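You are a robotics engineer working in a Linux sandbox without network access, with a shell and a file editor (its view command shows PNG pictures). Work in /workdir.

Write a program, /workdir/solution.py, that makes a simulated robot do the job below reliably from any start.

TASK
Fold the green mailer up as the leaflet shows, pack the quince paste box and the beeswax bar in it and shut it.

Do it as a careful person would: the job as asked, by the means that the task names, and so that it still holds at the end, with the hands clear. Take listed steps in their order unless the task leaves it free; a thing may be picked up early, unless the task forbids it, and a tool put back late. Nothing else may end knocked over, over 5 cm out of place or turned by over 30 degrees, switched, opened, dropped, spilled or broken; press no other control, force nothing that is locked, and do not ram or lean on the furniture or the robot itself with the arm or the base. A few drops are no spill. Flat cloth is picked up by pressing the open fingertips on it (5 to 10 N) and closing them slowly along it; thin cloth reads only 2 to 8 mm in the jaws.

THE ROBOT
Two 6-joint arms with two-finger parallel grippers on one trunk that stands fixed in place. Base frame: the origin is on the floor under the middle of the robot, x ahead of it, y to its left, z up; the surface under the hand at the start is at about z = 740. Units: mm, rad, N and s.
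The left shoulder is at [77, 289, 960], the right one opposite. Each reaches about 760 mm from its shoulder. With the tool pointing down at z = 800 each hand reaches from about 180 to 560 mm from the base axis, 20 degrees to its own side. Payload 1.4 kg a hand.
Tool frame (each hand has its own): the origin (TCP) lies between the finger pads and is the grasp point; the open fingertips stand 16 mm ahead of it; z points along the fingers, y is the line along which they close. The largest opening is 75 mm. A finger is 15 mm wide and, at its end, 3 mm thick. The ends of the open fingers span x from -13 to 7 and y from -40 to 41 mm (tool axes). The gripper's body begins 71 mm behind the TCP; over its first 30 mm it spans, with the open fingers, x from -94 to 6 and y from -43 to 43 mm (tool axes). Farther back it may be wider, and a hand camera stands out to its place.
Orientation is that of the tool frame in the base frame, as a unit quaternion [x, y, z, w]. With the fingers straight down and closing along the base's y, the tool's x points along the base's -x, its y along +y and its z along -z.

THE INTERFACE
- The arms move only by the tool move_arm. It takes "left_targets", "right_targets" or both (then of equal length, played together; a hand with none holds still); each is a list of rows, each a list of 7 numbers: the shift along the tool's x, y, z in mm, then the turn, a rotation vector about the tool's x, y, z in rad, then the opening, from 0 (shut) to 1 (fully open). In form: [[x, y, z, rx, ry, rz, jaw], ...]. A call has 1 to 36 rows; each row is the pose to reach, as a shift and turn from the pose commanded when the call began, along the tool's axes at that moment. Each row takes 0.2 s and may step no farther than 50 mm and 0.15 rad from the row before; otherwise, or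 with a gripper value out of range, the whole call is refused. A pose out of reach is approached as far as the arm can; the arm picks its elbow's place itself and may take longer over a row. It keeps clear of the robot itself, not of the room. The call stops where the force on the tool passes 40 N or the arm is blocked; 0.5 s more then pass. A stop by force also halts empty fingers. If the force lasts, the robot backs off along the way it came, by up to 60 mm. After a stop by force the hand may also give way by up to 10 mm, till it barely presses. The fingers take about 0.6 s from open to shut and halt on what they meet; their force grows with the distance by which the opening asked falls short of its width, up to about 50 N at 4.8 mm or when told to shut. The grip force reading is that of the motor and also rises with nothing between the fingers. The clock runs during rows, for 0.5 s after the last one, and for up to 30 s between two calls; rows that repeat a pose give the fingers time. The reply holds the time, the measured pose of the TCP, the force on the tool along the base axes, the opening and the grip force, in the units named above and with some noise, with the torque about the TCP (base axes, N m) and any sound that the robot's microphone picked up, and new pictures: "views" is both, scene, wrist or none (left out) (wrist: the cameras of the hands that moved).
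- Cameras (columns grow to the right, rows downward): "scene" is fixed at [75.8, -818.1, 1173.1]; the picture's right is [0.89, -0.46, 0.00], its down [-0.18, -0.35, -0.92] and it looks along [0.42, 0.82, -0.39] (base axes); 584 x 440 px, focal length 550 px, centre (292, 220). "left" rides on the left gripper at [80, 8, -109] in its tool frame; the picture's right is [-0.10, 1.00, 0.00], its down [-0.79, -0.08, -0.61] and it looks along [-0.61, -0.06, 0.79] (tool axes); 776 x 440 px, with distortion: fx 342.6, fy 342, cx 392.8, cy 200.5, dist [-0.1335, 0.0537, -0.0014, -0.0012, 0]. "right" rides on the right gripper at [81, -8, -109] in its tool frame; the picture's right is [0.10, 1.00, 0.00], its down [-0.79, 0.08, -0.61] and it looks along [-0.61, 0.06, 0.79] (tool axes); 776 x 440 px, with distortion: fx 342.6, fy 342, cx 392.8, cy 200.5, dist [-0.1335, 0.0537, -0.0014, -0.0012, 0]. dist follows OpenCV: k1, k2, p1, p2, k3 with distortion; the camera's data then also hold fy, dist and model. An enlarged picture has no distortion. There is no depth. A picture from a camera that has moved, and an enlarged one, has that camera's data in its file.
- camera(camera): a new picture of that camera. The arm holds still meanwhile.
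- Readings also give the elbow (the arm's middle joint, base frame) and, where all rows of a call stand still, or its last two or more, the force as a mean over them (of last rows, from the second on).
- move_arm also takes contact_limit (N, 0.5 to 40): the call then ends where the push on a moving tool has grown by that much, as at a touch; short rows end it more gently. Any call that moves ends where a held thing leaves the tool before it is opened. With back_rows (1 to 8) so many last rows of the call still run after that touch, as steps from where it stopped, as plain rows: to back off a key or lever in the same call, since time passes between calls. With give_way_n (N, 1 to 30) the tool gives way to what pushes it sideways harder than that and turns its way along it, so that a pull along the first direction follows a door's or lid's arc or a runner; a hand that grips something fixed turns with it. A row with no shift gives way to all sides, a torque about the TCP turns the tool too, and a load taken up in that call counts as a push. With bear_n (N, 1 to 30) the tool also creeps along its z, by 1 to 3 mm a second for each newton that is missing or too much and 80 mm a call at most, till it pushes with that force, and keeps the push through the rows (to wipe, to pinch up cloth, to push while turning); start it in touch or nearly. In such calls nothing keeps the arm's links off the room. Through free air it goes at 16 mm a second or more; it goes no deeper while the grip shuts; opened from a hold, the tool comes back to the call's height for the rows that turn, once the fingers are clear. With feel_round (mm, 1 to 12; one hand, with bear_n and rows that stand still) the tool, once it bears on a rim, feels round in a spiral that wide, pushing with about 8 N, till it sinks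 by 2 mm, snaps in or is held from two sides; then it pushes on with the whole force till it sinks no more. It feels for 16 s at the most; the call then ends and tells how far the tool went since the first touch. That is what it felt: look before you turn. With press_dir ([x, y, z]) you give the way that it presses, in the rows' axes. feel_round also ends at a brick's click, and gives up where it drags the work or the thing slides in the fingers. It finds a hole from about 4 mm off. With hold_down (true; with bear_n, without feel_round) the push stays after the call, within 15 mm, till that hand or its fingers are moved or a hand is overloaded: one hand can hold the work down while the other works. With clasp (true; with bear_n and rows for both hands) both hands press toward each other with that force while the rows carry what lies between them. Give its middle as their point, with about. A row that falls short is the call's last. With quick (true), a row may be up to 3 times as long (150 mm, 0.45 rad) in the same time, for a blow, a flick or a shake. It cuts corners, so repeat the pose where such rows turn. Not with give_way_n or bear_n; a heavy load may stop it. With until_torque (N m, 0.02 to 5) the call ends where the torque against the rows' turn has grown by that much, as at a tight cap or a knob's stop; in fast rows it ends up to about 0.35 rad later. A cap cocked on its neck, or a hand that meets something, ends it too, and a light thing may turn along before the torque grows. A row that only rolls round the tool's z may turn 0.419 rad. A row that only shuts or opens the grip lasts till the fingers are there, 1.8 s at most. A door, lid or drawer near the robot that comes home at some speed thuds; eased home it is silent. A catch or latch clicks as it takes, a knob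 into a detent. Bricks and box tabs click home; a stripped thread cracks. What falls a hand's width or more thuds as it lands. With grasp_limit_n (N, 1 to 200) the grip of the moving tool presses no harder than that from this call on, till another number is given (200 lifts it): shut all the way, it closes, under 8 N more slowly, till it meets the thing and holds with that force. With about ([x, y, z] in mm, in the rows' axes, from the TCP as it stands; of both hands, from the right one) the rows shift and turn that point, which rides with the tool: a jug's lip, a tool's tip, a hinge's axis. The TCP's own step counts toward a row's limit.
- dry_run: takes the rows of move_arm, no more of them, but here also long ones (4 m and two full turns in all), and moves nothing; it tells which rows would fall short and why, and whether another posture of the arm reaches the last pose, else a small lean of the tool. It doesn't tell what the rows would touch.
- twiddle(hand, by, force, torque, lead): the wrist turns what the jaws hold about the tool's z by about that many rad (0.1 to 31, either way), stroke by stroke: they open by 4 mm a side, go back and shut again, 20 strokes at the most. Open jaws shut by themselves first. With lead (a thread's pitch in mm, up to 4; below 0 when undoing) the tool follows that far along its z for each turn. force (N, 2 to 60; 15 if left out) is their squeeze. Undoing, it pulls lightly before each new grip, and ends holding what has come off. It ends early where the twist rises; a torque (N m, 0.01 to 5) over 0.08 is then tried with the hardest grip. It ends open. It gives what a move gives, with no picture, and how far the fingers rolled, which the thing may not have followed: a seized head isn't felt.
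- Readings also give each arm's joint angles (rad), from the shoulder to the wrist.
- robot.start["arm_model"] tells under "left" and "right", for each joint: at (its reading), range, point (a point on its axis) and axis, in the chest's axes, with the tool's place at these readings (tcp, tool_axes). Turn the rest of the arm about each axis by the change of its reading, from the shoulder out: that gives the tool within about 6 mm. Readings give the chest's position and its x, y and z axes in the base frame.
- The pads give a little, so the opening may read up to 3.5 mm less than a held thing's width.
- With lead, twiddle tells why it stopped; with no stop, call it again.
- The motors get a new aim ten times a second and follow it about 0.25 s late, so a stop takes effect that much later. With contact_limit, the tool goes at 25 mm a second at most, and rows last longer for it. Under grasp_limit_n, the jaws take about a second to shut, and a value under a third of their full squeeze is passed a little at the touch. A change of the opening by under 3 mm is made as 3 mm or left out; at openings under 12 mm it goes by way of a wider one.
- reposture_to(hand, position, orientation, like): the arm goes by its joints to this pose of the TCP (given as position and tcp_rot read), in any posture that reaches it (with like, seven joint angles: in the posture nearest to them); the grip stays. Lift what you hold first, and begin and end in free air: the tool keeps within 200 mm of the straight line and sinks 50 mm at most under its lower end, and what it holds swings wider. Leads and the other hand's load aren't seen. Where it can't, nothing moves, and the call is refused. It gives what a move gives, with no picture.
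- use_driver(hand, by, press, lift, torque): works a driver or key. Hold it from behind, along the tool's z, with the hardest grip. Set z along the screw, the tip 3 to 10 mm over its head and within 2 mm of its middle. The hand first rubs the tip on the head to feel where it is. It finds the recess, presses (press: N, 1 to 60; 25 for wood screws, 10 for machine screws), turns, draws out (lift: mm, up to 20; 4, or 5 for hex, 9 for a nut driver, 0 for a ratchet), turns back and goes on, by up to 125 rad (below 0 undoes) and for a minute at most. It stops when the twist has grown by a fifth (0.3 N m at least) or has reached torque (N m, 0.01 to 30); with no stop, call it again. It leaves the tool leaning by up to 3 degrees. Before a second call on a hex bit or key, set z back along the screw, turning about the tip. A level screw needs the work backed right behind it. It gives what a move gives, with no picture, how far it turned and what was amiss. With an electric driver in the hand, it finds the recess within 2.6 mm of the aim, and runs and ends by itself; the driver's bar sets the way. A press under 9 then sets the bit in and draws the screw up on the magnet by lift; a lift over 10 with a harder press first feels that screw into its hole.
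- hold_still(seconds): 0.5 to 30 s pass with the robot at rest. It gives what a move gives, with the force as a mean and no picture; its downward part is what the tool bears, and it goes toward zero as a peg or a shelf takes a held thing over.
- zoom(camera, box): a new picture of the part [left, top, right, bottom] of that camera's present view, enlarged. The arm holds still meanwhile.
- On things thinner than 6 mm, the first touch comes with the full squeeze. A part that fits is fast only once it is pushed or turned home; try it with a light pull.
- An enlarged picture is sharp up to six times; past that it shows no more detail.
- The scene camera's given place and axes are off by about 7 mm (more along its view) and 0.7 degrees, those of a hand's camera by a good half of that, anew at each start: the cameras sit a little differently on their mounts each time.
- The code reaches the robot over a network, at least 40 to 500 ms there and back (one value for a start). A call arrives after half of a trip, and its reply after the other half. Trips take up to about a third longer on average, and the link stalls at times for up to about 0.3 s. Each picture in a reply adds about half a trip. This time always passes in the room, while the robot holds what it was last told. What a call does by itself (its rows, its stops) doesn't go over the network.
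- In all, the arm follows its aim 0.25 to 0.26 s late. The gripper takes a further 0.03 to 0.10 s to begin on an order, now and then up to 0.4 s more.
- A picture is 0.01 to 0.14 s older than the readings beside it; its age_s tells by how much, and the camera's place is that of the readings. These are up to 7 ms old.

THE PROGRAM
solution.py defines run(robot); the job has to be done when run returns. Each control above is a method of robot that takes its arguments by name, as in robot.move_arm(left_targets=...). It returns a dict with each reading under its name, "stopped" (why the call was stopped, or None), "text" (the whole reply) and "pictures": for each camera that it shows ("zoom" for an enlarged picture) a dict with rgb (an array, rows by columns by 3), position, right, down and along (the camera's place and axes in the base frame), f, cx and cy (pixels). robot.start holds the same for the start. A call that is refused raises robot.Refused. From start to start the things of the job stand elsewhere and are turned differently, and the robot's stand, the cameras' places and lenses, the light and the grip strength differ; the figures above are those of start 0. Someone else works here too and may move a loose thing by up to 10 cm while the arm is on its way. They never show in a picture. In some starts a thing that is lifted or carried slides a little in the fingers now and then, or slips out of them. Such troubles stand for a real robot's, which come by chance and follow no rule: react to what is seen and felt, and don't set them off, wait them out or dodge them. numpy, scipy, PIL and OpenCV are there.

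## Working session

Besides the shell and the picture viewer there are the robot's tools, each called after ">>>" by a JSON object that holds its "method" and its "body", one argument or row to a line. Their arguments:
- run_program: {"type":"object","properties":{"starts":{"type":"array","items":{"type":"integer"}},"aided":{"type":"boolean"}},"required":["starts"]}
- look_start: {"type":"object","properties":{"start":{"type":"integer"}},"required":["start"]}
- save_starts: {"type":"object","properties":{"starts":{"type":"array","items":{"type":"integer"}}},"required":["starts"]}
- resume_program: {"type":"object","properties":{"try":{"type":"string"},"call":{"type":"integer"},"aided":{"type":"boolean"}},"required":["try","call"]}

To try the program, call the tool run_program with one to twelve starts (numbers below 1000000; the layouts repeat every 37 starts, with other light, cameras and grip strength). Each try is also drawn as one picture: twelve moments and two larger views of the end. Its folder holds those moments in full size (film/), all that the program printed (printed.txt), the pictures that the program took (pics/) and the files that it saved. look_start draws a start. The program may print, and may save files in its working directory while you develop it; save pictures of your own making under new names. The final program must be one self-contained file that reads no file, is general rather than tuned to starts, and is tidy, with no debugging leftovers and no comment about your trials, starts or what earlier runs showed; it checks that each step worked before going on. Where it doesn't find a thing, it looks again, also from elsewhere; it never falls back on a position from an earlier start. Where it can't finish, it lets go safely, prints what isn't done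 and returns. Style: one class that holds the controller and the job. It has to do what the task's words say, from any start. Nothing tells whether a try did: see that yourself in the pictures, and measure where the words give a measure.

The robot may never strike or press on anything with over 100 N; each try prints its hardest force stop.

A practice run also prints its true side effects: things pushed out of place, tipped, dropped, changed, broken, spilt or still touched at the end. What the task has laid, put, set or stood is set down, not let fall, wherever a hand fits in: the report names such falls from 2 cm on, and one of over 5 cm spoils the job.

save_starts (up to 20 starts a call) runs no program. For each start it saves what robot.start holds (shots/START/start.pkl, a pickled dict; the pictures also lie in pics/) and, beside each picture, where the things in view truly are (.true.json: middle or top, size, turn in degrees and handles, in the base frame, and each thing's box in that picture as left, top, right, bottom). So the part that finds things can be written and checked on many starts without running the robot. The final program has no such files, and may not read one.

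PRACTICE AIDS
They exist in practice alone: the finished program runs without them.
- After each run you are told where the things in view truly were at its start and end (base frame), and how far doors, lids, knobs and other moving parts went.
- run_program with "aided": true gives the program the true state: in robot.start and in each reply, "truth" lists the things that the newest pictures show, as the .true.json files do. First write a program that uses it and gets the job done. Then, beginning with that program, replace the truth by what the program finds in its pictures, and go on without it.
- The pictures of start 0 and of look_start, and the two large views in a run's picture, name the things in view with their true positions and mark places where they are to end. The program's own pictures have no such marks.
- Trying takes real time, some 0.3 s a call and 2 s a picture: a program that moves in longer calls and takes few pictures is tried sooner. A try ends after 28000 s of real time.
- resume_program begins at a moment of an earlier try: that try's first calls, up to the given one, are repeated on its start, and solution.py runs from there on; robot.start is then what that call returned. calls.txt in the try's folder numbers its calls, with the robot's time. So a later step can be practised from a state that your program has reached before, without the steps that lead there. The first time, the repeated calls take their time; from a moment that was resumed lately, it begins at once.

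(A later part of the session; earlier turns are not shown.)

```bash
cd /workdir; sed -n 900,1389p job.py
```

```text
                               spin(Z, turn * t) @ tool, 0) for t in (0.05, 0.3, 0.55, 0.8, 0.98, 1)], step=25)
            self.put(self.home)
        self.release(hand, 50, 60)

    def bring_home(self):
        for attempt in range(5):
            if self.at_home():
                return
            self.swing_home()
            self.survey()
        raise RuntimeError("the mailer cannot be turned to face the robot")

    def face_robot(self):
        self.home = np.array([np.clip(self.centre[0] + 15, 410, 425), 0, -90])
        self.bring_home()

    def side_pose(self, s):
        """A pose from which a hand sees its side of the mailer."""
        return tip_at(self.spot(205 * s, -50, 100), leaning(-s * self.U, 32, 0))

    def side_look(self, s, *doubted):
        hand = HANDS[s > 0]
        self.move({hand: [self.side_pose(s)] * 3})
        self.sync(hand)
        return self.look([hand], *doubted)

    def steady(self, s, force):
        """Have the hand of the other side press down on the base; gives the free hand and that holder."""
        worker, holder = HANDS[::-s]
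        for attempt in range(3):
            tool = leaning(s * self.U, 8, 19)
            self.travel({holder: tip_at(self.spot(-52 * s, -18, 90), tool), worker: self.side_pose(s)}, 110)
            if self.look([worker, holder]) and self.at_home(1.8):
                self.land(holder, self.spot(-52 * s, -14, CARD), leaning(s * self.U, 8, 19), height=40)
                self.lean_on(holder, force)
                return worker, holder
            self.survey()
            self.bring_home()
        raise RuntimeError("the mailer does not stay in reach")

    # ------------------------------------------------------------ front and back walls

    def pry(self, hand, edge, toward, preload, path, height=60.0):
        """Push a fingertip against the edge of a flat flap and lift the flap by friction, along (ahead, up) points."""
        self.land(hand, edge - toward * 11, leaning(toward, 10, 0), 60, toward, height=height)
        start = self.tip(hand, toward, aimed=True)
        push = [tip_at(start + toward * (11 + preload) * t, leaning(toward, 10 + preload / 3.6 * t, 0), 60, toward)
                for t in np.linspace(0.1, 1, 10) ** 1.5]
        self.move({hand: push}, step=7, bear_n=3)
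        start = self.aim[hand][0]
        self.move({hand: [(start + toward * ahead + Z * (up + 5),) for ahead, up in path]}, step=5)
        self.move({hand: [(self.pose(hand)[0] - toward * (25 + path[-1][0]),)]}, step=20)
        self.sync(hand)

    def scoop(self, hand, by):
        """Slide a fingertip along the table, under an edge that stands a little off it, and raise it."""
        self.shift(hand, by, step=3, bear_n=2)
        self.shift(hand, Z * 11)

    def push_front(self, u, hand, holder):
        """Get under the front wall and push it far over, as card springs back."""
        self.land(hand, self.spot(u, -137), leaning(self.V, 32, 0), 38, self.V, height=30)
        floor = self.local(self.tip(hand, self.V))[2]
        self.scoop(hand, self.V * 42)
        path = []
        for a, jaw in zip((14, 30, 48, 68, 90, 110, 126, 138, 146, 149), [38] * 9 + [0]):
            r, lean = np.interp(a, (14, 42, 72), (60, 56, 47)), np.interp(a, (14, 42, 90, 146), (36, 45, 30, 40))
            point = self.spot(u, -59 - r * cos(a) - 2 * sin(a), floor + r * sin(a) - 4 * min(0, cos(a)))
            path.append((point, leaning(self.V, lean, a / 20), jaw))
        self.trace(hand, path, holder, self.V, step=12)

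    def fold_front(self):
        """Fold the front wall over, and leave one hand on it."""
        holder, hand = self.lid_hand_first()
        u, ears = -28 * np.sign(self.U[0]), [("front ear", s) for s in (1, -1)]
        for attempt in range(5):
            self.travel({holder: tip_at(self.spot(u, 27, 70), leaning(-self.V, 20, 12)),
                         hand: tip_at(self.spot(u, -150, 80), leaning(self.V, 10, 0), 60, self.V)}, 90)
            if not (self.look([hand, holder], "front") and self.at_home(1.8)):
                self.lay_out()
                continue
            self.land(holder, self.spot(u, 27, CARD), leaning(-self.V, 20, 12), height=40)
            self.lean_on(holder, 28)
            if self.angles["front"] < 10:
                self.pry(hand, self.spot(u, -124), self.V, 66 + 3 * attempt, [(0, 0), (0, 24), (3, 30)])
                self.angles["front"] = 6
                self.look([hand], "front")
            self.push_front(u, hand, holder)
            self.withdraw(holder, 70)
            self.angles.update(dict.fromkeys(ears, -35), front=149)
            if self.look([holder], "front", *ears) and self.angles["front"] > 130:
                self.shift(hand, -Z * np.clip(0.8 * (150 - self.angles["front"]), 0, 10))
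                return
            self.withdraw(hand, 100)
            self.angles = {}
        raise RuntimeError("the front wall does not come up")

    def get_under_back(self, u, hand, holder):
        """Lift the lid by its far edge, slide down its outside and get under the back wall; tells whether it lifted."""
        self.pry(hand, self.spot(u, 297), -self.V, 42, [(0, 0), (0, 45), (12, 90), (42, 133)], height=90)
        self.angles["lid"] = 10
        if not self.look([hand], "lid", "tuck") or self.height_of("tuck", u, 297) < 10:
            return False
        tool = leaning(-self.V, 48, 5)
        self.move({hand: [tip_at(self.spot(u, v, z), tool) for v, z in ((335, 90), (325, 14))]})
        self.sync(hand)
        self.trace(hand, [(self.spot(u, v, z), tool, 0) for v, z in (
            (318, 9), (275, 9), (262, 60), (215, 118), (172, 128), (152, 70), (141, 25), (136, 7))], holder)
        self.stay([hand], 3, bear_n=2.5)
        self.scoop(hand, -self.V * 27)
        return True

    def fold_back(self):
        """Fold the back wall over while the other hand holds the front wall down, then let both spring up."""
        hand, holder = self.lid_hand_first()
        u, most = self.local(self.tip(holder))[0], 154
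        for attempt in range(5):
            if self.angles.get("back", 0) < 30 and not self.get_under_back(u, hand, holder):
                continue
            arc = [(self.spot(u, 59 + 52 * cos(a) + 4.5 * sin(a), 1.5 + 52 * sin(a) - 3 * cos(a)),
                    leaning(-self.V, np.interp(a, (60, 146), (48, 38)), 5), 0)
                   for a in (20, 40, 62, 85, 105, 122, 135, 146, most, most)]
            self.trace(hand, arc, holder)
            self.wait(14)
            away = [tip_at(self.spot(u, v, z), arc[0][1]) for v, z in ((130, 45), (200, 70), (200, 70))]
            self.move({hand: [tip_at(*point) for point in arc[6:1:-1]] + away}, step=17)
            self.sync(hand)
            self.angles.update({("back ear", s): -20 for s in (1, -1)}, back=88, lid=-4, tuck=0)
            if self.look([hand, holder], "back") and self.angles["back"] > 84 - attempt:
                break
            most += 3 * (self.angles["back"] > 70)
        else:
            raise RuntimeError("the back wall does not stay up")
        self.withdraw(holder, 110)
        self.angles.update({("front ear", s): -22 for s in (1, -1)}, front=90)
        if self.look([holder, hand], "front") and self.angles["front"] < 70:
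            raise RuntimeError("the front wall does not stay up")

    # ------------------------------------------------------------ ears

    def fold_ear(self, s, end, hand, holder):
        """Sweep an ear of the back (end 1) or front (end -1) wall round, nearly flat against that wall."""
        inward, path = -s * self.U, []
        for a in (-58, -20, 20, 60, 95, 125, 145, 152 + 4 * end):
            if end < 0:
                swing = np.interp(a, (-20, 70, 150), (-55, 0, 5))
                tool = leaning(inward, np.interp(a, (0, 90), (25, 33)), np.interp(a, (20, 90, 150), (0, 12, 5)))
            else:
                swing = np.interp(a, (-20, 60, 135), (0, -40, -68))
                tool = leaning(inward, np.interp(a, (30, 100), (50, 44)), 0)
            r = np.interp(a, (-55, 0), (48, 36))
            path.append((self.spot(s * (95 + r * cos(a)), end * (61 - r * sin(a)), 22), spin(Z, s * swing) @ tool, 0))
        around = [tip_at(self.spot(190 * s, v, z), path[0][1]) for v, z in ((0, 55), (108 * end, 40))]
        self.move({hand: around + [tip_at(*path[0])]})
        self.trace(hand, path[1:], holder, limit=22)
        self.wait(2)
        out = tip_at(self.spot(175 * s, 10 * end, 45), path[2][1])
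        self.move({hand: [tip_at(*point) for point in path[-3:2:-1]] + [out]}, step=25)
        self.angles[EARS[end], s] = 88

    def fold_ears(self):
        for s in (1, -1):
            hand, holder = self.steady(s, 24)
            for attempt in range(3):
                for end, ear in EARS.items():
                    if self.angles[ear, s] < 55:
                        self.fold_ear(s, end, hand, holder)
                self.side_look(s, *((ear, s) for ear in EARS.values()))
                if all(self.angles[ear, s] >= 55 for ear in EARS.values()):
                    break
            else:
                raise RuntimeError("an ear does not stay in")
            if s > 0:
                self.withdraw(holder, 85)

    def stand_up(self, s, end, hand, holder):
        """Pinch an ear and swing its wall upright, till the ear stands on the base."""
        tool, grip = leaning(-s * self.U, 5, 20), self.spot(96 * s, 38 * end, 42)
        self.travel({hand: tip_at(grip + Z * 45, tool, 40)}, 90)
        self.trace(hand, [(grip + Z * z, tool, 40) for z in (35, 0)], holder)
        self.move({hand: [(None, None, 0)]}, grasp_limit_n=15)
        start = self.tip(hand, aimed=True)
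        if self.opening(hand) > 1:
            self.move({hand: [tip_at(start - self.V * end * 20 * t, spin(self.U, 16 * end * t) @ tool)
                              for t in (0.2, 0.4, 0.6, 0.8, 1, 1, 1, 1)]}, bear_n=7)
        self.release(hand, 40, 55)

    def square_walls(self, s, hand, holder, least):
        """Stand up the walls that lean out to under this angle: their ears would be in the side wall's way."""
        for limit in (least, 85, 83):
            walls = [(end, wall) for end, wall in ((-1, "front"), (1, "back")) if self.angles[wall] < limit]
            for end, wall in walls:
                self.stand_up(s, end, hand, holder)
                self.angles[wall] = 88
            if walls:
                self.side_look(s)

    # ------------------------------------------------------------ side walls

    def raise_side(self, s, hand, holder):
        """Lift a side flap and lay the fingers across its top; tells whether they rest on it."""
        inward = -s * self.U
        if self.height_of(("inner", s), 232 * s, 0) < 7:
            self.pry(hand, self.spot(232 * s, -14), inward, 40, [(0, 0), (2, 30), (12, 55), (26, 75)])
            self.angles["outer", s] = 8
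            self.look([hand], ("outer", s), ("inner", s))
        self.land(hand, self.spot(246 * s, -14), leaning(inward, 45, 0), force=2.5, height=70)
        self.scoop(hand, inward * 36)
        path = [(self.spot(s * (98 + 105 * cos(a)), -14, 1 + 105 * sin(a)), leaning(inward, 45, a / 6), 0)
                for a in (15, 35, 55, 75)]
        path += [(self.spot(s * u, -12, z), leaning(inward, lean, 18), 0)
                 for u, z, lean in ((102, 100, 56), (90, 93, 66), (85, 84, 72), (85, 76, 72))]
        self.trace(hand, path, holder, limit=20)
        self.stay([hand], 4, bear_n=5)
        return self.local(self.tip(hand))[2] > 67

    def leave_ridge(self, s, hand):
        self.stay([hand], 8, bear_n=3)
        away = tip_at(self.spot(180 * s, -10, 135), leaning(-s * self.U, 42, 12))
        self.move({hand: [(self.pose(hand)[0] + Z * 60,), away]})
        self.sync(hand)

    def crease_rim(self, s, hand, holder):
        """Press on the side wall's top while the other hand bends the inner wall down: the narrow rim takes the bend."""
        self.lean_on(hand, 22, -Z)
        path = [(self.spot(s * (92 - 48 * cos(a) - 2 * sin(a)), -8, 69 - 48 * sin(a) + 2 * cos(a)),
                 leaning(s * self.U, 30, 24), 0) for a in (-10, 20, 40, 55)]
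        self.unload(holder, rise=85)
        self.move({holder: [tip_at(self.spot(u * s, -8, 112), path[0][1]) for u in (-10, 42)]})
        self.trace(holder, path, limit=15)
        self.wait(3)
        tool = leaning(s * self.U, 8, 19)
        self.move({holder: [tip_at(*path[2]), tip_at(self.spot(-10 * s, -12, 45), tool),
                            tip_at(self.spot(-54 * s, -14, 8), tool)]})
        self.stay([holder], 5, bear_n=4)
        self.lean_on(holder, 18)
        self.leave_ridge(s, hand)
        self.angles.update({("outer", s): 52, ("rim", s): 55, ("inner", s): 25})
        self.side_look(s, ("outer", s), ("inner", s))

    def roll_side(self, s, hand, holder):
        """Gather the side wall between the open fingers, pinch it shut and press its tabs down into their slots."""
        inward = -s * self.U
        path = [(self.spot(s * u, -10, z), leaning(inward, lean, tilt), jaw) for u, z, lean, tilt, jaw in (
            (170, 80, 42, 12, 62), (133, 78, 42, 12, 62), (105, 85, 42, 12, 62), (76, 83, 42, 12, 62), (59, 76, 42, 12, 62),
            (53, 66, 42, 12, 62), (58, 47, 28, 15, 50), (67, 30, 14, 18, 38), (76, 22, 3, 18, 28))]
        self.move({hand: [tip_at(path[0][0] + Z * z, *path[0][1:], -inward) for z in (45, 0)]})
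        self.trace(hand, path[1:], holder, -inward, limit=16, step=15)
        tool = leaning(inward, -7, 18)
        self.move({hand: [tip_at(self.spot(93 * s, -10, 20), tool, 22)]
                   + [tip_at(self.spot(97 * s, -10, z), tool) for z in (20, 21, 22, 22, 22)]})
        self.stay([hand], 4, grasp_limit_n=6)
        self.move({hand: [(self.pose(hand)[0], None, jaw) for jaw in (13, 16, 20, 30, 40)]}, grasp_limit_n=200)
        self.withdraw(hand, 70)
        self.move({hand: [tip_at(self.spot(u * s, -10, z), leaning(inward, 66, 18)) for u, z in ((100, 100), (85, 78))]})
        for force in (5, 12, 20):
            self.stay([hand], 5, bear_n=force, hold_down=True)
        self.leave_ridge(s, hand)

    def fold_side(self, s, hand, holder):
        """Raise a side wall and roll its inner wall over, till the tabs click and the wall stays."""
        flap = [(name, s) for name in ("outer", "rim", "inner")]
        for attempt in range(4):
            if not self.raise_side(s, hand, holder):
                self.leave_ridge(s, hand)
                self.side_look(s, flap[0], flap[2])
                continue
            self.crease_rim(s, hand, holder)
            clicks = self.clicks
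            for roll in range(2):
                self.roll_side(s, hand, holder)
                self.angles.update(zip(flap, (90, 93, 86)))
                self.side_look(s, flap[0])
                if self.clicks > clicks and self.angles[flap[0]] > 75:
                    self.angles[flap[0]] = 90
                    self.withdraw(holder, 85)
                    return
        raise RuntimeError("the tabs of a side wall do not lock")

    def fold_sides(self):
        self.square_walls(-1, *HANDS, 90)
        self.fold_side(-1, *HANDS)
        self.fold_side(1, *self.steady(1, 26))

    # ------------------------------------------------------------ packing

    def contains(self, name, views):
        """Whether these views show a good's colour inside the mailer."""
        for view in views:
            for pixels in patches(view, name):
                u, v, _ = self.local(np.insert(cast(view, pixels, CARD + GOODS[name][2]), 2, 0, axis=1)).T
                if ((np.abs(u) < 88) & (np.abs(v) < 57)).sum() > 200:
                    return True
        return False

    def pack(self, name, u):
        """Set a good down in the mailer, at this distance from its middle."""
        point, yaw = self.parked[name]
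        for attempt in range(4):
            hand, *_ = self.take(name, point, yaw, (27,))
            s, tool = -SIDE[hand], leaning(self.U, 0, 27)
            self.move({hand: [tip_at(self.spot(190 * s, -10, z), tool) for z in (22, 90)]}, step=30)
            if self.holds(hand, name):
                self.recognise([self.view(h) for h in HANDS])
                tool = leaning(self.U, 0, 27)
                self.trace(hand, [(self.spot(u, -6, 92), tool, 0)], step=25)
            if self.holds(hand, name):
                seen = spot_good([self.view(hand)], name, self.local(self.tip(hand))[2] - 7)
                offset = (seen[1] - self.tip(hand)) @ self.V if seen and seen[0] < 12 else 6
                self.trace(hand, [(self.spot(u, 3 - offset, z), tool, 0) for z in (85, 55, 17)], step=25)
            self.set_down(hand, name)
            self.move({hand: [tip_at(self.spot(u, -35, 100), leaning(self.U, 0, 12), OPEN)] * 2})
            packed = self.contains(name, [self.view(hand)])
            self.rest(hand)
            if packed:
                return
            point, yaw = self.find_good(name)
        raise RuntimeError(f"the {name} does not get into the mailer")

    def pack_goods(self):
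        self.survey()
        self.bring_home()
        for name, u in zip(GOODS, (-30, 30)):
            self.pack(name, u)

    # ------------------------------------------------------------ the lid

    def on_lid(self, lid, u, along, inside):
        """A point by the lid's angle, its distance along the lid from the hinge, and its distance off the inner face."""
        return self.spot(u, 59 - along * sin(lid) - inside * cos(lid), 66.5 + along * cos(lid) - inside * sin(lid))

    def on_tuck(self, lid, tuck, u, reach):
        """A point on the tuck flap's outside."""
        return self.on_lid(lid, u, 114.5 + reach * cos(tuck) + 2.2 * sin(tuck), reach * sin(tuck) - 2.2 * cos(tuck))

    def wing_tool(self, s, lid):
        """A tool that comes in over a wing from the side, its pads parallel to the lid."""
        up = Z * cos(lid) - self.V * sin(lid)
        return frame(-s * self.U * cos(38) - up * sin(38), up)

    def bend_tuck(self):
        """Sweep the tuck flap round with the left hand, while the right one holds the lid."""
        self.anchor["right"] = self.tip("right")
        _, v, z = self.local(self.anchor["right"])
        lid, path = np.degrees(np.arctan2(59 - v, z - 66.5)), []
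        for tuck in (-35, 0, 30, 55, 78, 95, 108, 108):
            tool = leaning(self.U, 22, np.interp(tuck, (48, 133), (12, 40)))
            path.append((self.on_tuck(lid, tuck, -15, 46) + tool[:, 0] * 7 * np.clip((tuck - 78) / 20, -1, 1), tool, 0))
        self.travel({"left": tip_at(*path[0])}, 270)
        self.trace("left", path[1:], "right", limit=22)
        self.move({"left": [tip_at(*path[3])] + [tip_at(path[2][0] + Z * 30 - self.U * u, path[2][1]) for u in (0, 150)]})

    def crease_tuck(self):
        """Pinch the lid through its flat wing, tip it forward to have the tuck flap bent, and stand it up again."""
        def grip(lid, jaw=0.0, back=0.0):
            tool = self.wing_tool(1, lid)
            return self.on_lid(lid, 58, 78, 0) - tool[:, 2] * back, tool, jaw

        for attempt in range(4):
            self.angles["tuck"] = 0
            self.survey("lid", "tuck")
            self.bring_home()
            if self.angles["tuck"] > 38:
                return
            self.travel({"right": tip_at(*grip(self.angles["lid"], 60, 125))}, 200)
            self.trace("right", [grip(self.angles["lid"], 60, back) for back in (50, 0)])
            self.move({"right": [(None, None, 0)]})
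            if self.opening("right") > 1:
                self.trace("right", [grip(10), grip(22)], limit=10)
                self.stay(["right"], 5, bear_n=6)
                self.angles["lid"] = 22
                self.side_look(-1)
                self.bend_tuck()
                self.trace("right", [grip(8), grip(-8)], limit=10)
                self.angles["lid"] = 0
            self.release("right", 50, 125)
        raise RuntimeError("the tuck flap does not take a crease")

    def fold_wing(self, s, hand, holder):
        """Sweep a wing round and pinch it against the lid for a moment; tells whether both were between the fingers."""
        lid = self.angles["lid"]
        tool = self.wing_tool(s, lid)
        path = [(self.on_lid(lid, s * (87 + 38 * cos(a) + 2 * sin(a)), 70, 38 * sin(a) - 4 * cos(a)), tool, jaw)
                for a, jaw in ((-50, 0), (-15, 0), (15, 15), (42, 38), (70, 48), (100, 48), (125, 44), (145, 36))]
        self.travel({hand: tip_at(self.on_lid(lid, 190 * s, 85, -36), tool)}, 160)
        self.trace(hand, path, holder, self.V, limit=20)
        self.move({hand: [tip_at(self.on_lid(lid, 56 * s, 70, 1.5), tool)] * 4})
        self.wait(2.5)
        pinched = self.opening(hand) > 4.6
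        self.move({hand: [(self.pose(hand)[0], None, 20)] * 3})
        self.sync(hand)
        self.trace(hand, [(self.on_lid(lid, u * s, 76, inside), tool, jaw)
                          for u, inside, jaw in ((62, 24, 34), (85, 36, 46), (150, 36, 46))], holder, self.V, limit=10)
        self.sync(hand)
        return pinched

    def fold_wings(self):
        for s in (-1, 1):
            hand, holder = HANDS[::-s]
            for attempt in range(4):
                pinched = self.pinch_front(holder)
                if pinched:
                    self.lean_on(holder, 14, -Z)
                    self.side_look(s)
                    pinched = self.fold_wing(s, hand, holder)
                self.release(holder, 50, 60)
                self.angles["wing", s] = 97 * pinched
                self.survey()
                self.bring_home()
                if pinched:
                    break
            else:
                raise RuntimeError("a wing of the lid does not fold")

    def astride(self, tilt):
        """A tool whose fingers stand before and behind the lid's front edge."""
        return spin(self.U, tilt) @ tilted(self.U, 25)

    def tuck_in(self):
        """With the right hand on a side wall, curl the tuck flap back, lead it down behind the front wall and press."""
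        self.move({"right": [tip_at(self.spot(u, -5, z), leaning(-self.U, 66, 18)) for u, z in ((170, 105), (105, 90), (93, 76))]})
        self.stay(["right"], 4, bear_n=5)
        self.lean_on("right", 18, -Z)
        self.side_look(-1, "lid", "tuck")
        lid, tuck = self.angles["lid"], self.angles["tuck"]
        steps = [(lid, tuck - 22, 14 - lid / 5, 75)]
        steps += [step for step in ((8, 55, 10, 75), (26, 60, 5, 75), (40, 70, 3, 75)) if step[0] >= min(lid, 40)]
        steps += [(44, 88, 3, 68), (45, 102, 6, 60), (45, 110, 9, 54), (45, 110, 9, 54)]
        path = [(self.on_tuck(lid, tuck, 10, 40), self.astride(tilt), jaw) for lid, tuck, tilt, jaw in steps]
        self.travel({"left": tip_at(path[0][0] + Z * 15, *path[0][1:], self.V)}, self.height_of("tuck", 0, 297) + 40)
        self.trace("left", path[:-4], "right", self.V, limit=22)
        self.trace("left", path[-4:], "right", self.V, limit=32)
        for v, z, tilt, facing, limit in ((-47, 95, 13, 1, 14), (-50, 82, 15, 1, 16), (-52, 72, 16, 1, 16),
                                          (-8, 87, 8, -1, 5), (-28, 89, 0, -1, 8)):
            self.trace("left", [(self.spot(10, v, z), self.astride(tilt), 54)], "right", facing * self.V, limit, 12)
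        self.stay(["right"], 8, bear_n=3)
        position = self.pose("right")[0]
        self.move({"right": [(position + Z * 12,), (position + Z * 50 + self.U * 90,)]})
        self.sync("right")
        self.stay(["left"], 10, bear_n=8)

    def shut(self):
        """Shut the lid, hold it till its crease has set, and see that it stays."""
        for attempt in range(5):
            if self.angles["lid"] < 68:
                self.tuck_in()
            else:
                self.land("left", self.spot(0, -32, self.height_of("lid", 0, 215) + 5), tilted(self.U, 15), height=130)
            self.stay(["left"], 10, bear_n=16)
            self.wait(12 + 4 * attempt)
            self.unload("left")
            self.wait(6)
            self.angles.update(lid=90, tuck=88)
            self.survey("lid", "tuck")
            if self.angles["lid"] + self.angles["back"] > 175:
                return
        raise RuntimeError("the lid does not stay shut")

    # ------------------------------------------------------------ the job

    def let_go(self):
        """Open the fingers of both hands a little and take the hands clear."""
        for hand in HANDS:
            self.sync(hand)
            self.move({hand: [(None, None, min(OPEN, self.opening(hand) + 15))] * 2}, grasp_limit_n=200)
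            self.withdraw(hand, 90)
        self.rest(*HANDS, height=200)

    def steps(self):
        return [("clear a place for the mailer", self.prepare), ("fold the front wall", self.fold_front),
                ("fold the back wall", self.fold_back), ("turn the mailer", self.face_robot),
                ("fold the ears", self.fold_ears), ("fold the side walls", self.fold_sides),
                ("pack the goods", self.pack_goods), ("crease the tuck flap", self.crease_tuck),
                ("fold the wings", self.fold_wings), ("shut the lid", self.shut)]

    def work(self, steps):
        for number, (_, step) in enumerate(steps):
            try:
                step()
            except (RuntimeError, self.robot.Refused) as trouble:
                self.let_go()
                print(f"Stopped, as {trouble}. Not done: {', '.join(what for what, _ in steps[number:])}.")
                return
        self.rest(*HANDS)
        print("The mailer is folded, packed and shut.")


def run(robot):
    packer = Packer(robot)
    packer.work(packer.steps())
```

```bash
cd /workdir; cat dev/watch.py; cat dev/lg.sh; cat solution.py
```

```text
import sys,os,time,pickle,traceback,numpy as np
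sys.path.insert(0,'/workdir')
import job
from job import *
np.set_printoptions(precision=1,suppress=True,linewidth=170)
I=lambda x: np.round(x).astype(int).tolist()
N={'front wall':'front','back wall':'back','lid':'lid','tuck flap':'tuck'}
for w,sg in (('left',-1),('right',1)):
    for a,b in (('front ear','front ear'),('back ear','back ear'),('lid wing','wing'),('outer wall','outer'),('wall top','rim'),('inner wall','inner')): N[w+' '+a]=(b,sg)
def nm(n): return n if isinstance(n,str) else 'LR'[n[1]>0]+{'front ear':'fe','back ear':'be','wing':'w','outer':'o','rim':'r','inner':'i'}[n[0]]
KEEP='flaws mount aim jaw pressing anchor clicks place home centre axes U V angles parked gauge'.split()
class Watch(Packer):
    gauge=(0,np.zeros(3)); count=0; scene=None; rescue=True; last={}; quiet=False
    def __init__(s,robot,resume=None):
        sys.stdout=open('log.txt','w',buffering=1); s.truth={}; s.calls=0
        class R:
            Refused=robot.Refused
            def __getattr__(_,k):
                f=getattr(robot,k)
                if not callable(f): return f
                def g(**kw):
                    s.calls+=1
                    try: r=f(**kw)
                    except robot.Refused as e: print('  !! REFUSED',str(e)[:200]); raise
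                    s.absorb(r)
                    if k=='move_arm':
                        ex=[l[:150] for l in r['text'].split('\n') if l and not l.startswith(('left_','right_','time','chest','left joints allow','right joints allow','stops so far')) and 'changed by as much' not in l]
                        if ex: print('  !!',s.calls,r['time'],ex)
                    return r
                return g
        r=R(); st=robot.start; s.absorb(st)
        if resume:
            d=pickle.load(open(f'/workdir/runs/{resume[0]}/at{resume[1]}.pkl','rb')); s.calls=resume[1]
            r.start={**r.hold_still(seconds=0.5)}
        super().__init__(r)
        if resume: s.__dict__.update(d)
        s.scene=s.scene or st.get('pictures',{}).get('scene')
    def absorb(s,r):
        for t in r.get('truth',[]) or []: s.truth[t['name'].replace('green mailer ','')]=t
    def mark(s,tag):
        print(f'==== {tag} call {s.calls} t {s.state["time"]} {time.strftime("%H:%M:%S")}')
        pickle.dump({**{k:getattr(s,k) for k in KEEP},'scene':s.scene and {k:v for k,v in s.scene.items() if k!='rgb'}},open(f'at{s.calls}.pkl','wb'))
    def mine(s,t): return np.r_[(spin(Z,s.gauge[0])@np.array(t['centre'])+s.gauge[1])[:2],t['yaw']+s.gauge[0]]
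    def true_angles(s): return {N[k]:t['now'] for k,t in s.truth.items() if k in N}
    def fit_arms(s,shots):
        r=super().fit_arms(shots); print('calib',np.round(r,2).tolist(),s.mount,s.flaws,s.place)
        if s.truth:
            t=s.truth['green mailer']; d=wrap(s.place[2]-t['yaw']); s.gauge=(d,s.centre-spin(Z,d)@np.array(t['centre'])); print('gauge',s.gauge)
        return r
    def snap(s,h):
        v=super().snap(h); v['raw']={k:x for k,x in v.items() if k not in('green','excess','wood')}; return v
    def changes(s):
        a=s.true_angles(); d={nm(k):round(v) for k,v in a.items() if abs(v-s.last.get(k,0))>=1.5}; s.last={**s.last,**{k:v for k,v in a.items() if nm(k) in d}}
        return ' '.join(f'{k}={v}' for k,v in d.items())
    def recognise(s,views,*doubted):
        before=s.place,dict(s.angles); fits=[]; f0=job.fit_mailer
        job.fit_mailer=lambda *a: fits.append(f0(*a)) or fits[-1]
        ok=super().recognise(views,*doubted); job.fit_mailer=f0; s.count+=1
        d=dict(views=[v['raw'] for v in views],flaws=s.flaws,mount=s.mount,before=before,doubted=doubted,after=(s.place,dict(s.angles)),tag=sys._getframe(2).f_code.co_name)
        line=f"  look{s.count:02d} {'+'.join(v['hand'][0] for v in views)} {[round(float(f[0]),2) for f in fits]} {I(s.place)}"
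        if s.truth:
            T,A=s.mine(s.truth['green mailer']),s.true_angles(); d.update(truth=T,angles=A); e=s.place-T; e[2]=wrap(e[2])
            line+=f' err {I(e)} '+' '.join(f"{nm(k)}={s.angles.get(k,0):.0f}({A.get(k,0):.0f})" for k in fits[0][2])+' | '+s.changes()
            if s.rescue and (np.linalg.norm(e[:2])>12 or abs(e[2])>5 or not ok):
                line+='  ** RESCUED'; s.put(T); s.angles.update({k:A.get(k,0) for k in fits[0][2]}); ok=True
        else: line+=' '+' '.join(f"{nm(k)}={s.angles.get(k,0):.0f}" for k in fits[0][2])
        print(line); pickle.dump(d,open('look%02d.pkl'%s.count,'wb'))
        return ok
    def zoom(s,tag='',size=520,P=None):
        if s.centre is None or not s.truth: return
        c=s.scene; P=s.spot(0,20,70) if P is None else P
        d=np.array(P)-c['position']; z=d@c['along']; u=c['cx']+c['f']*(d@c['right'])/z; v=c['cy']+c['f']*(d@c['down'])/z
        w=min(c['f']*size/z/2,291); h=w*440/584; u=np.clip(u,w,584-w); v=np.clip(v,h,440-h)
        s.robot.zoom(camera='scene',box=[int(u-w),int(v-h),int(u+w),int(v+h)])
        t=s.truth['green mailer']; e=s.place-s.mine(t); e[2]=wrap(e[2])
        print(f"  #{s.calls} {tag} off {I(e)} tilt {t['tilt']}",s.changes())
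    def show(s,tag,h,facing=None):
        if s.centre is None: return
        a=s.local(s.tip(h,facing,True)); m=s.local(s.tip(h,facing))
        print(' ',tag,h[0],I(m),'lag',I(a-m),'F',I(np.array(s.state[h+'_contact_force'])@s.axes),'open',s.opening(h))
    def trace(s,hand,path,holder=None,facing=None,*a,**k):
        for p in path:
            super().trace(hand,[p],holder,facing,*a,**k)
            drift=(s.tip(holder)-s.anchor[holder])*(1,1,0) if holder else 0
            m=s.local(s.tip(hand,facing)); F=lambda h:I(np.array(s.state[h+'_contact_force'])@s.axes)
            print('    at',I(m),'err',I(m-s.local(p[0]+drift)),'lag',I(s.local(s.tip(hand,facing,True))-m),'F',F(hand),*(('holder',I(s.local(s.tip(holder))),F(holder)) if holder else ()))
        if s.ZOOM_TRACE & {sys._getframe(1).f_code.co_name}: s.zoom('traced')
    ZOOM_TRACE={'push_front','fold_back','get_under_back','crease_rim','roll_side','fold_wing','bend_tuck','tuck_in'}
    def move(s,ways,*a,**k):
        r=super().move(ways,*a,**k); who=sys._getframe(1).f_code.co_name
        if who in('stay','shift'): who=sys._getframe(2).f_code.co_name
        for h,w in ways.items():
            if 'bear_n' in k and who not in('lean_on','<genexpr>') and who!='land' or len(w[-1])>2 and w[-1][2]==0 and 0.9<s.opening(h)<60 and who not in('travel','trace'): s.show(who,h)
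        return r
    def lean_on(s,h,*a):
        super().lean_on(h,*a); s.show('lean',h)
    def take(s,name,*a):
        r=super().take(name,*a); print('  took',name,r[0],r[1],'truth',s.mine(s.truth[name]) if name in s.truth else '',s.opening(r[0])); return r
    def contains(s,name,views):
        r=super().contains(name,views); t=s.truth.get(name)
        print('  contains',r,*((s.local(np.r_[s.mine(t)[:2],t['centre'][2]]),t['tilt'],t['yaw']) if t else ())); return r
def _wrap(name,zoom):
    def f(s,*a,**k):
        s.mark(name+' '+' '.join(str(x) for x in a if isinstance(x,(int,str))))
        r=getattr(Packer,name)(s,*a,**k)
        if zoom: s.zoom(name)
        return r
    setattr(Watch,name,f)
for n in 'prepare park lay_out drag fold_front fold_back face_robot swing_home fold_ears steady fold_ear stand_up fold_sides fold_side crease_rim roll_side pack_goods pack fold_wings crease_tuck bend_tuck shut draw_in'.split(): _wrap(n,False)
for n in 'raise_side fold_wing tuck_in'.split(): _wrap(n,True)
def go(robot,resume=None,first=None,last=None):
    j=Watch(robot,resume); steps=j.steps(); names=[getattr(f,'__name__') for _,f in Packer.steps(Packer.__new__(Packer))]
    j.work(steps[names.index(first) if first else 0:names.index(last)+1 if last else None]); j.zoom('end')
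    return j
#!/bin/bash
# lg.sh run [from-regex] [to-regex]: short log (A=1 keeps the trace lines)
f=/workdir/runs/$1/log.txt
awk -v a="${2:-.}" -v b="${3:-^NEVER}" '$0~a{f=1} f&&$0~b&&n>0{exit} f{print;n++}' $f | { [ -n "$A" ] && cat || grep -v '^    at'; } | sed -E 's/, approached as far as the arm can//; s/the force on the tool passed its limit at/FORCE/; s/\(the readings are from.*//; s/ tilt 0//; s/ t ([0-9]+)\.[0-9] [0-9:]+$/ t\1/; s/, /,/g' | cut -c1-${W:-170}
import sys
sys.path.insert(0,'/workdir/dev')
from watch import *
class E(Watch):
    def T(s,tag,h):
        s.robot.zoom(camera='scene',box=[230,200,390,320]); a=s.true_angles()
        print('  T',tag,[round(a.get((n,-1),-1),1) for n in('outer','rim','inner','front ear','back ear')],a['front'],a['back'],I(s.local(s.tip(h))),'F',I(np.array(s.state[h+'_contact_force'])@s.axes),s.opening(h),s.state[h+'_finger_force'])
    def roll_side(self, s, hand, holder):
        inward = -s * self.U
        path = [(self.spot(s * u, -10, z), leaning(inward, lean, tilt), jaw) for u, z, lean, tilt, jaw in (
            (170, 80, 42, 12, 62), (133, 78, 42, 12, 62), (105, 85, 42, 12, 62), (76, 83, 42, 12, 62), (59, 76, 42, 12, 62),
            (53, 66, 42, 12, 62), (58, 47, 28, 15, 50), (67, 30, 14, 18, 38), (76, 22, 3, 18, 28))]
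        self.move({hand: [tip_at(path[0][0] + Z * z, *path[0][1:], -inward) for z in (45, 0)]})
        self.trace(hand, path[1:], holder, -inward, limit=16, step=15)
        self.T('traced',hand)
        tool = leaning(inward, -7, 18)
        self.move({hand: [tip_at(self.spot(93 * s, -10, 20), tool, 22)]
                   + [tip_at(self.spot(97 * s, -10, z), tool) for z in (20, 21, 22, 22, 22)]})
        self.T('pinched',hand)
        self.stay([hand], 4, grasp_limit_n=6)
        self.T('eased',hand)
        for lim in (6,15,25):
            self.stay([hand], 4, grasp_limit_n=lim)
            self.shift(hand,-Z*(5+lim/4),step=3)
            self.T(f'slid {lim}',hand)
            self.stay([hand], 4, grasp_limit_n=3)
            self.shift(hand,Z*(5+lim/4),step=3)
            self.T(f'back',hand)
        self.move({hand: [(self.pose(hand)[0], None, jaw) for jaw in (13, 16, 20, 30, 40)]}, grasp_limit_n=200)
        self.T('opened',hand)
def run(robot):
    j=E(robot,('065_start3',303)); j.ZOOM_TRACE=set()
    j.roll_side(-1,'left','right')
```

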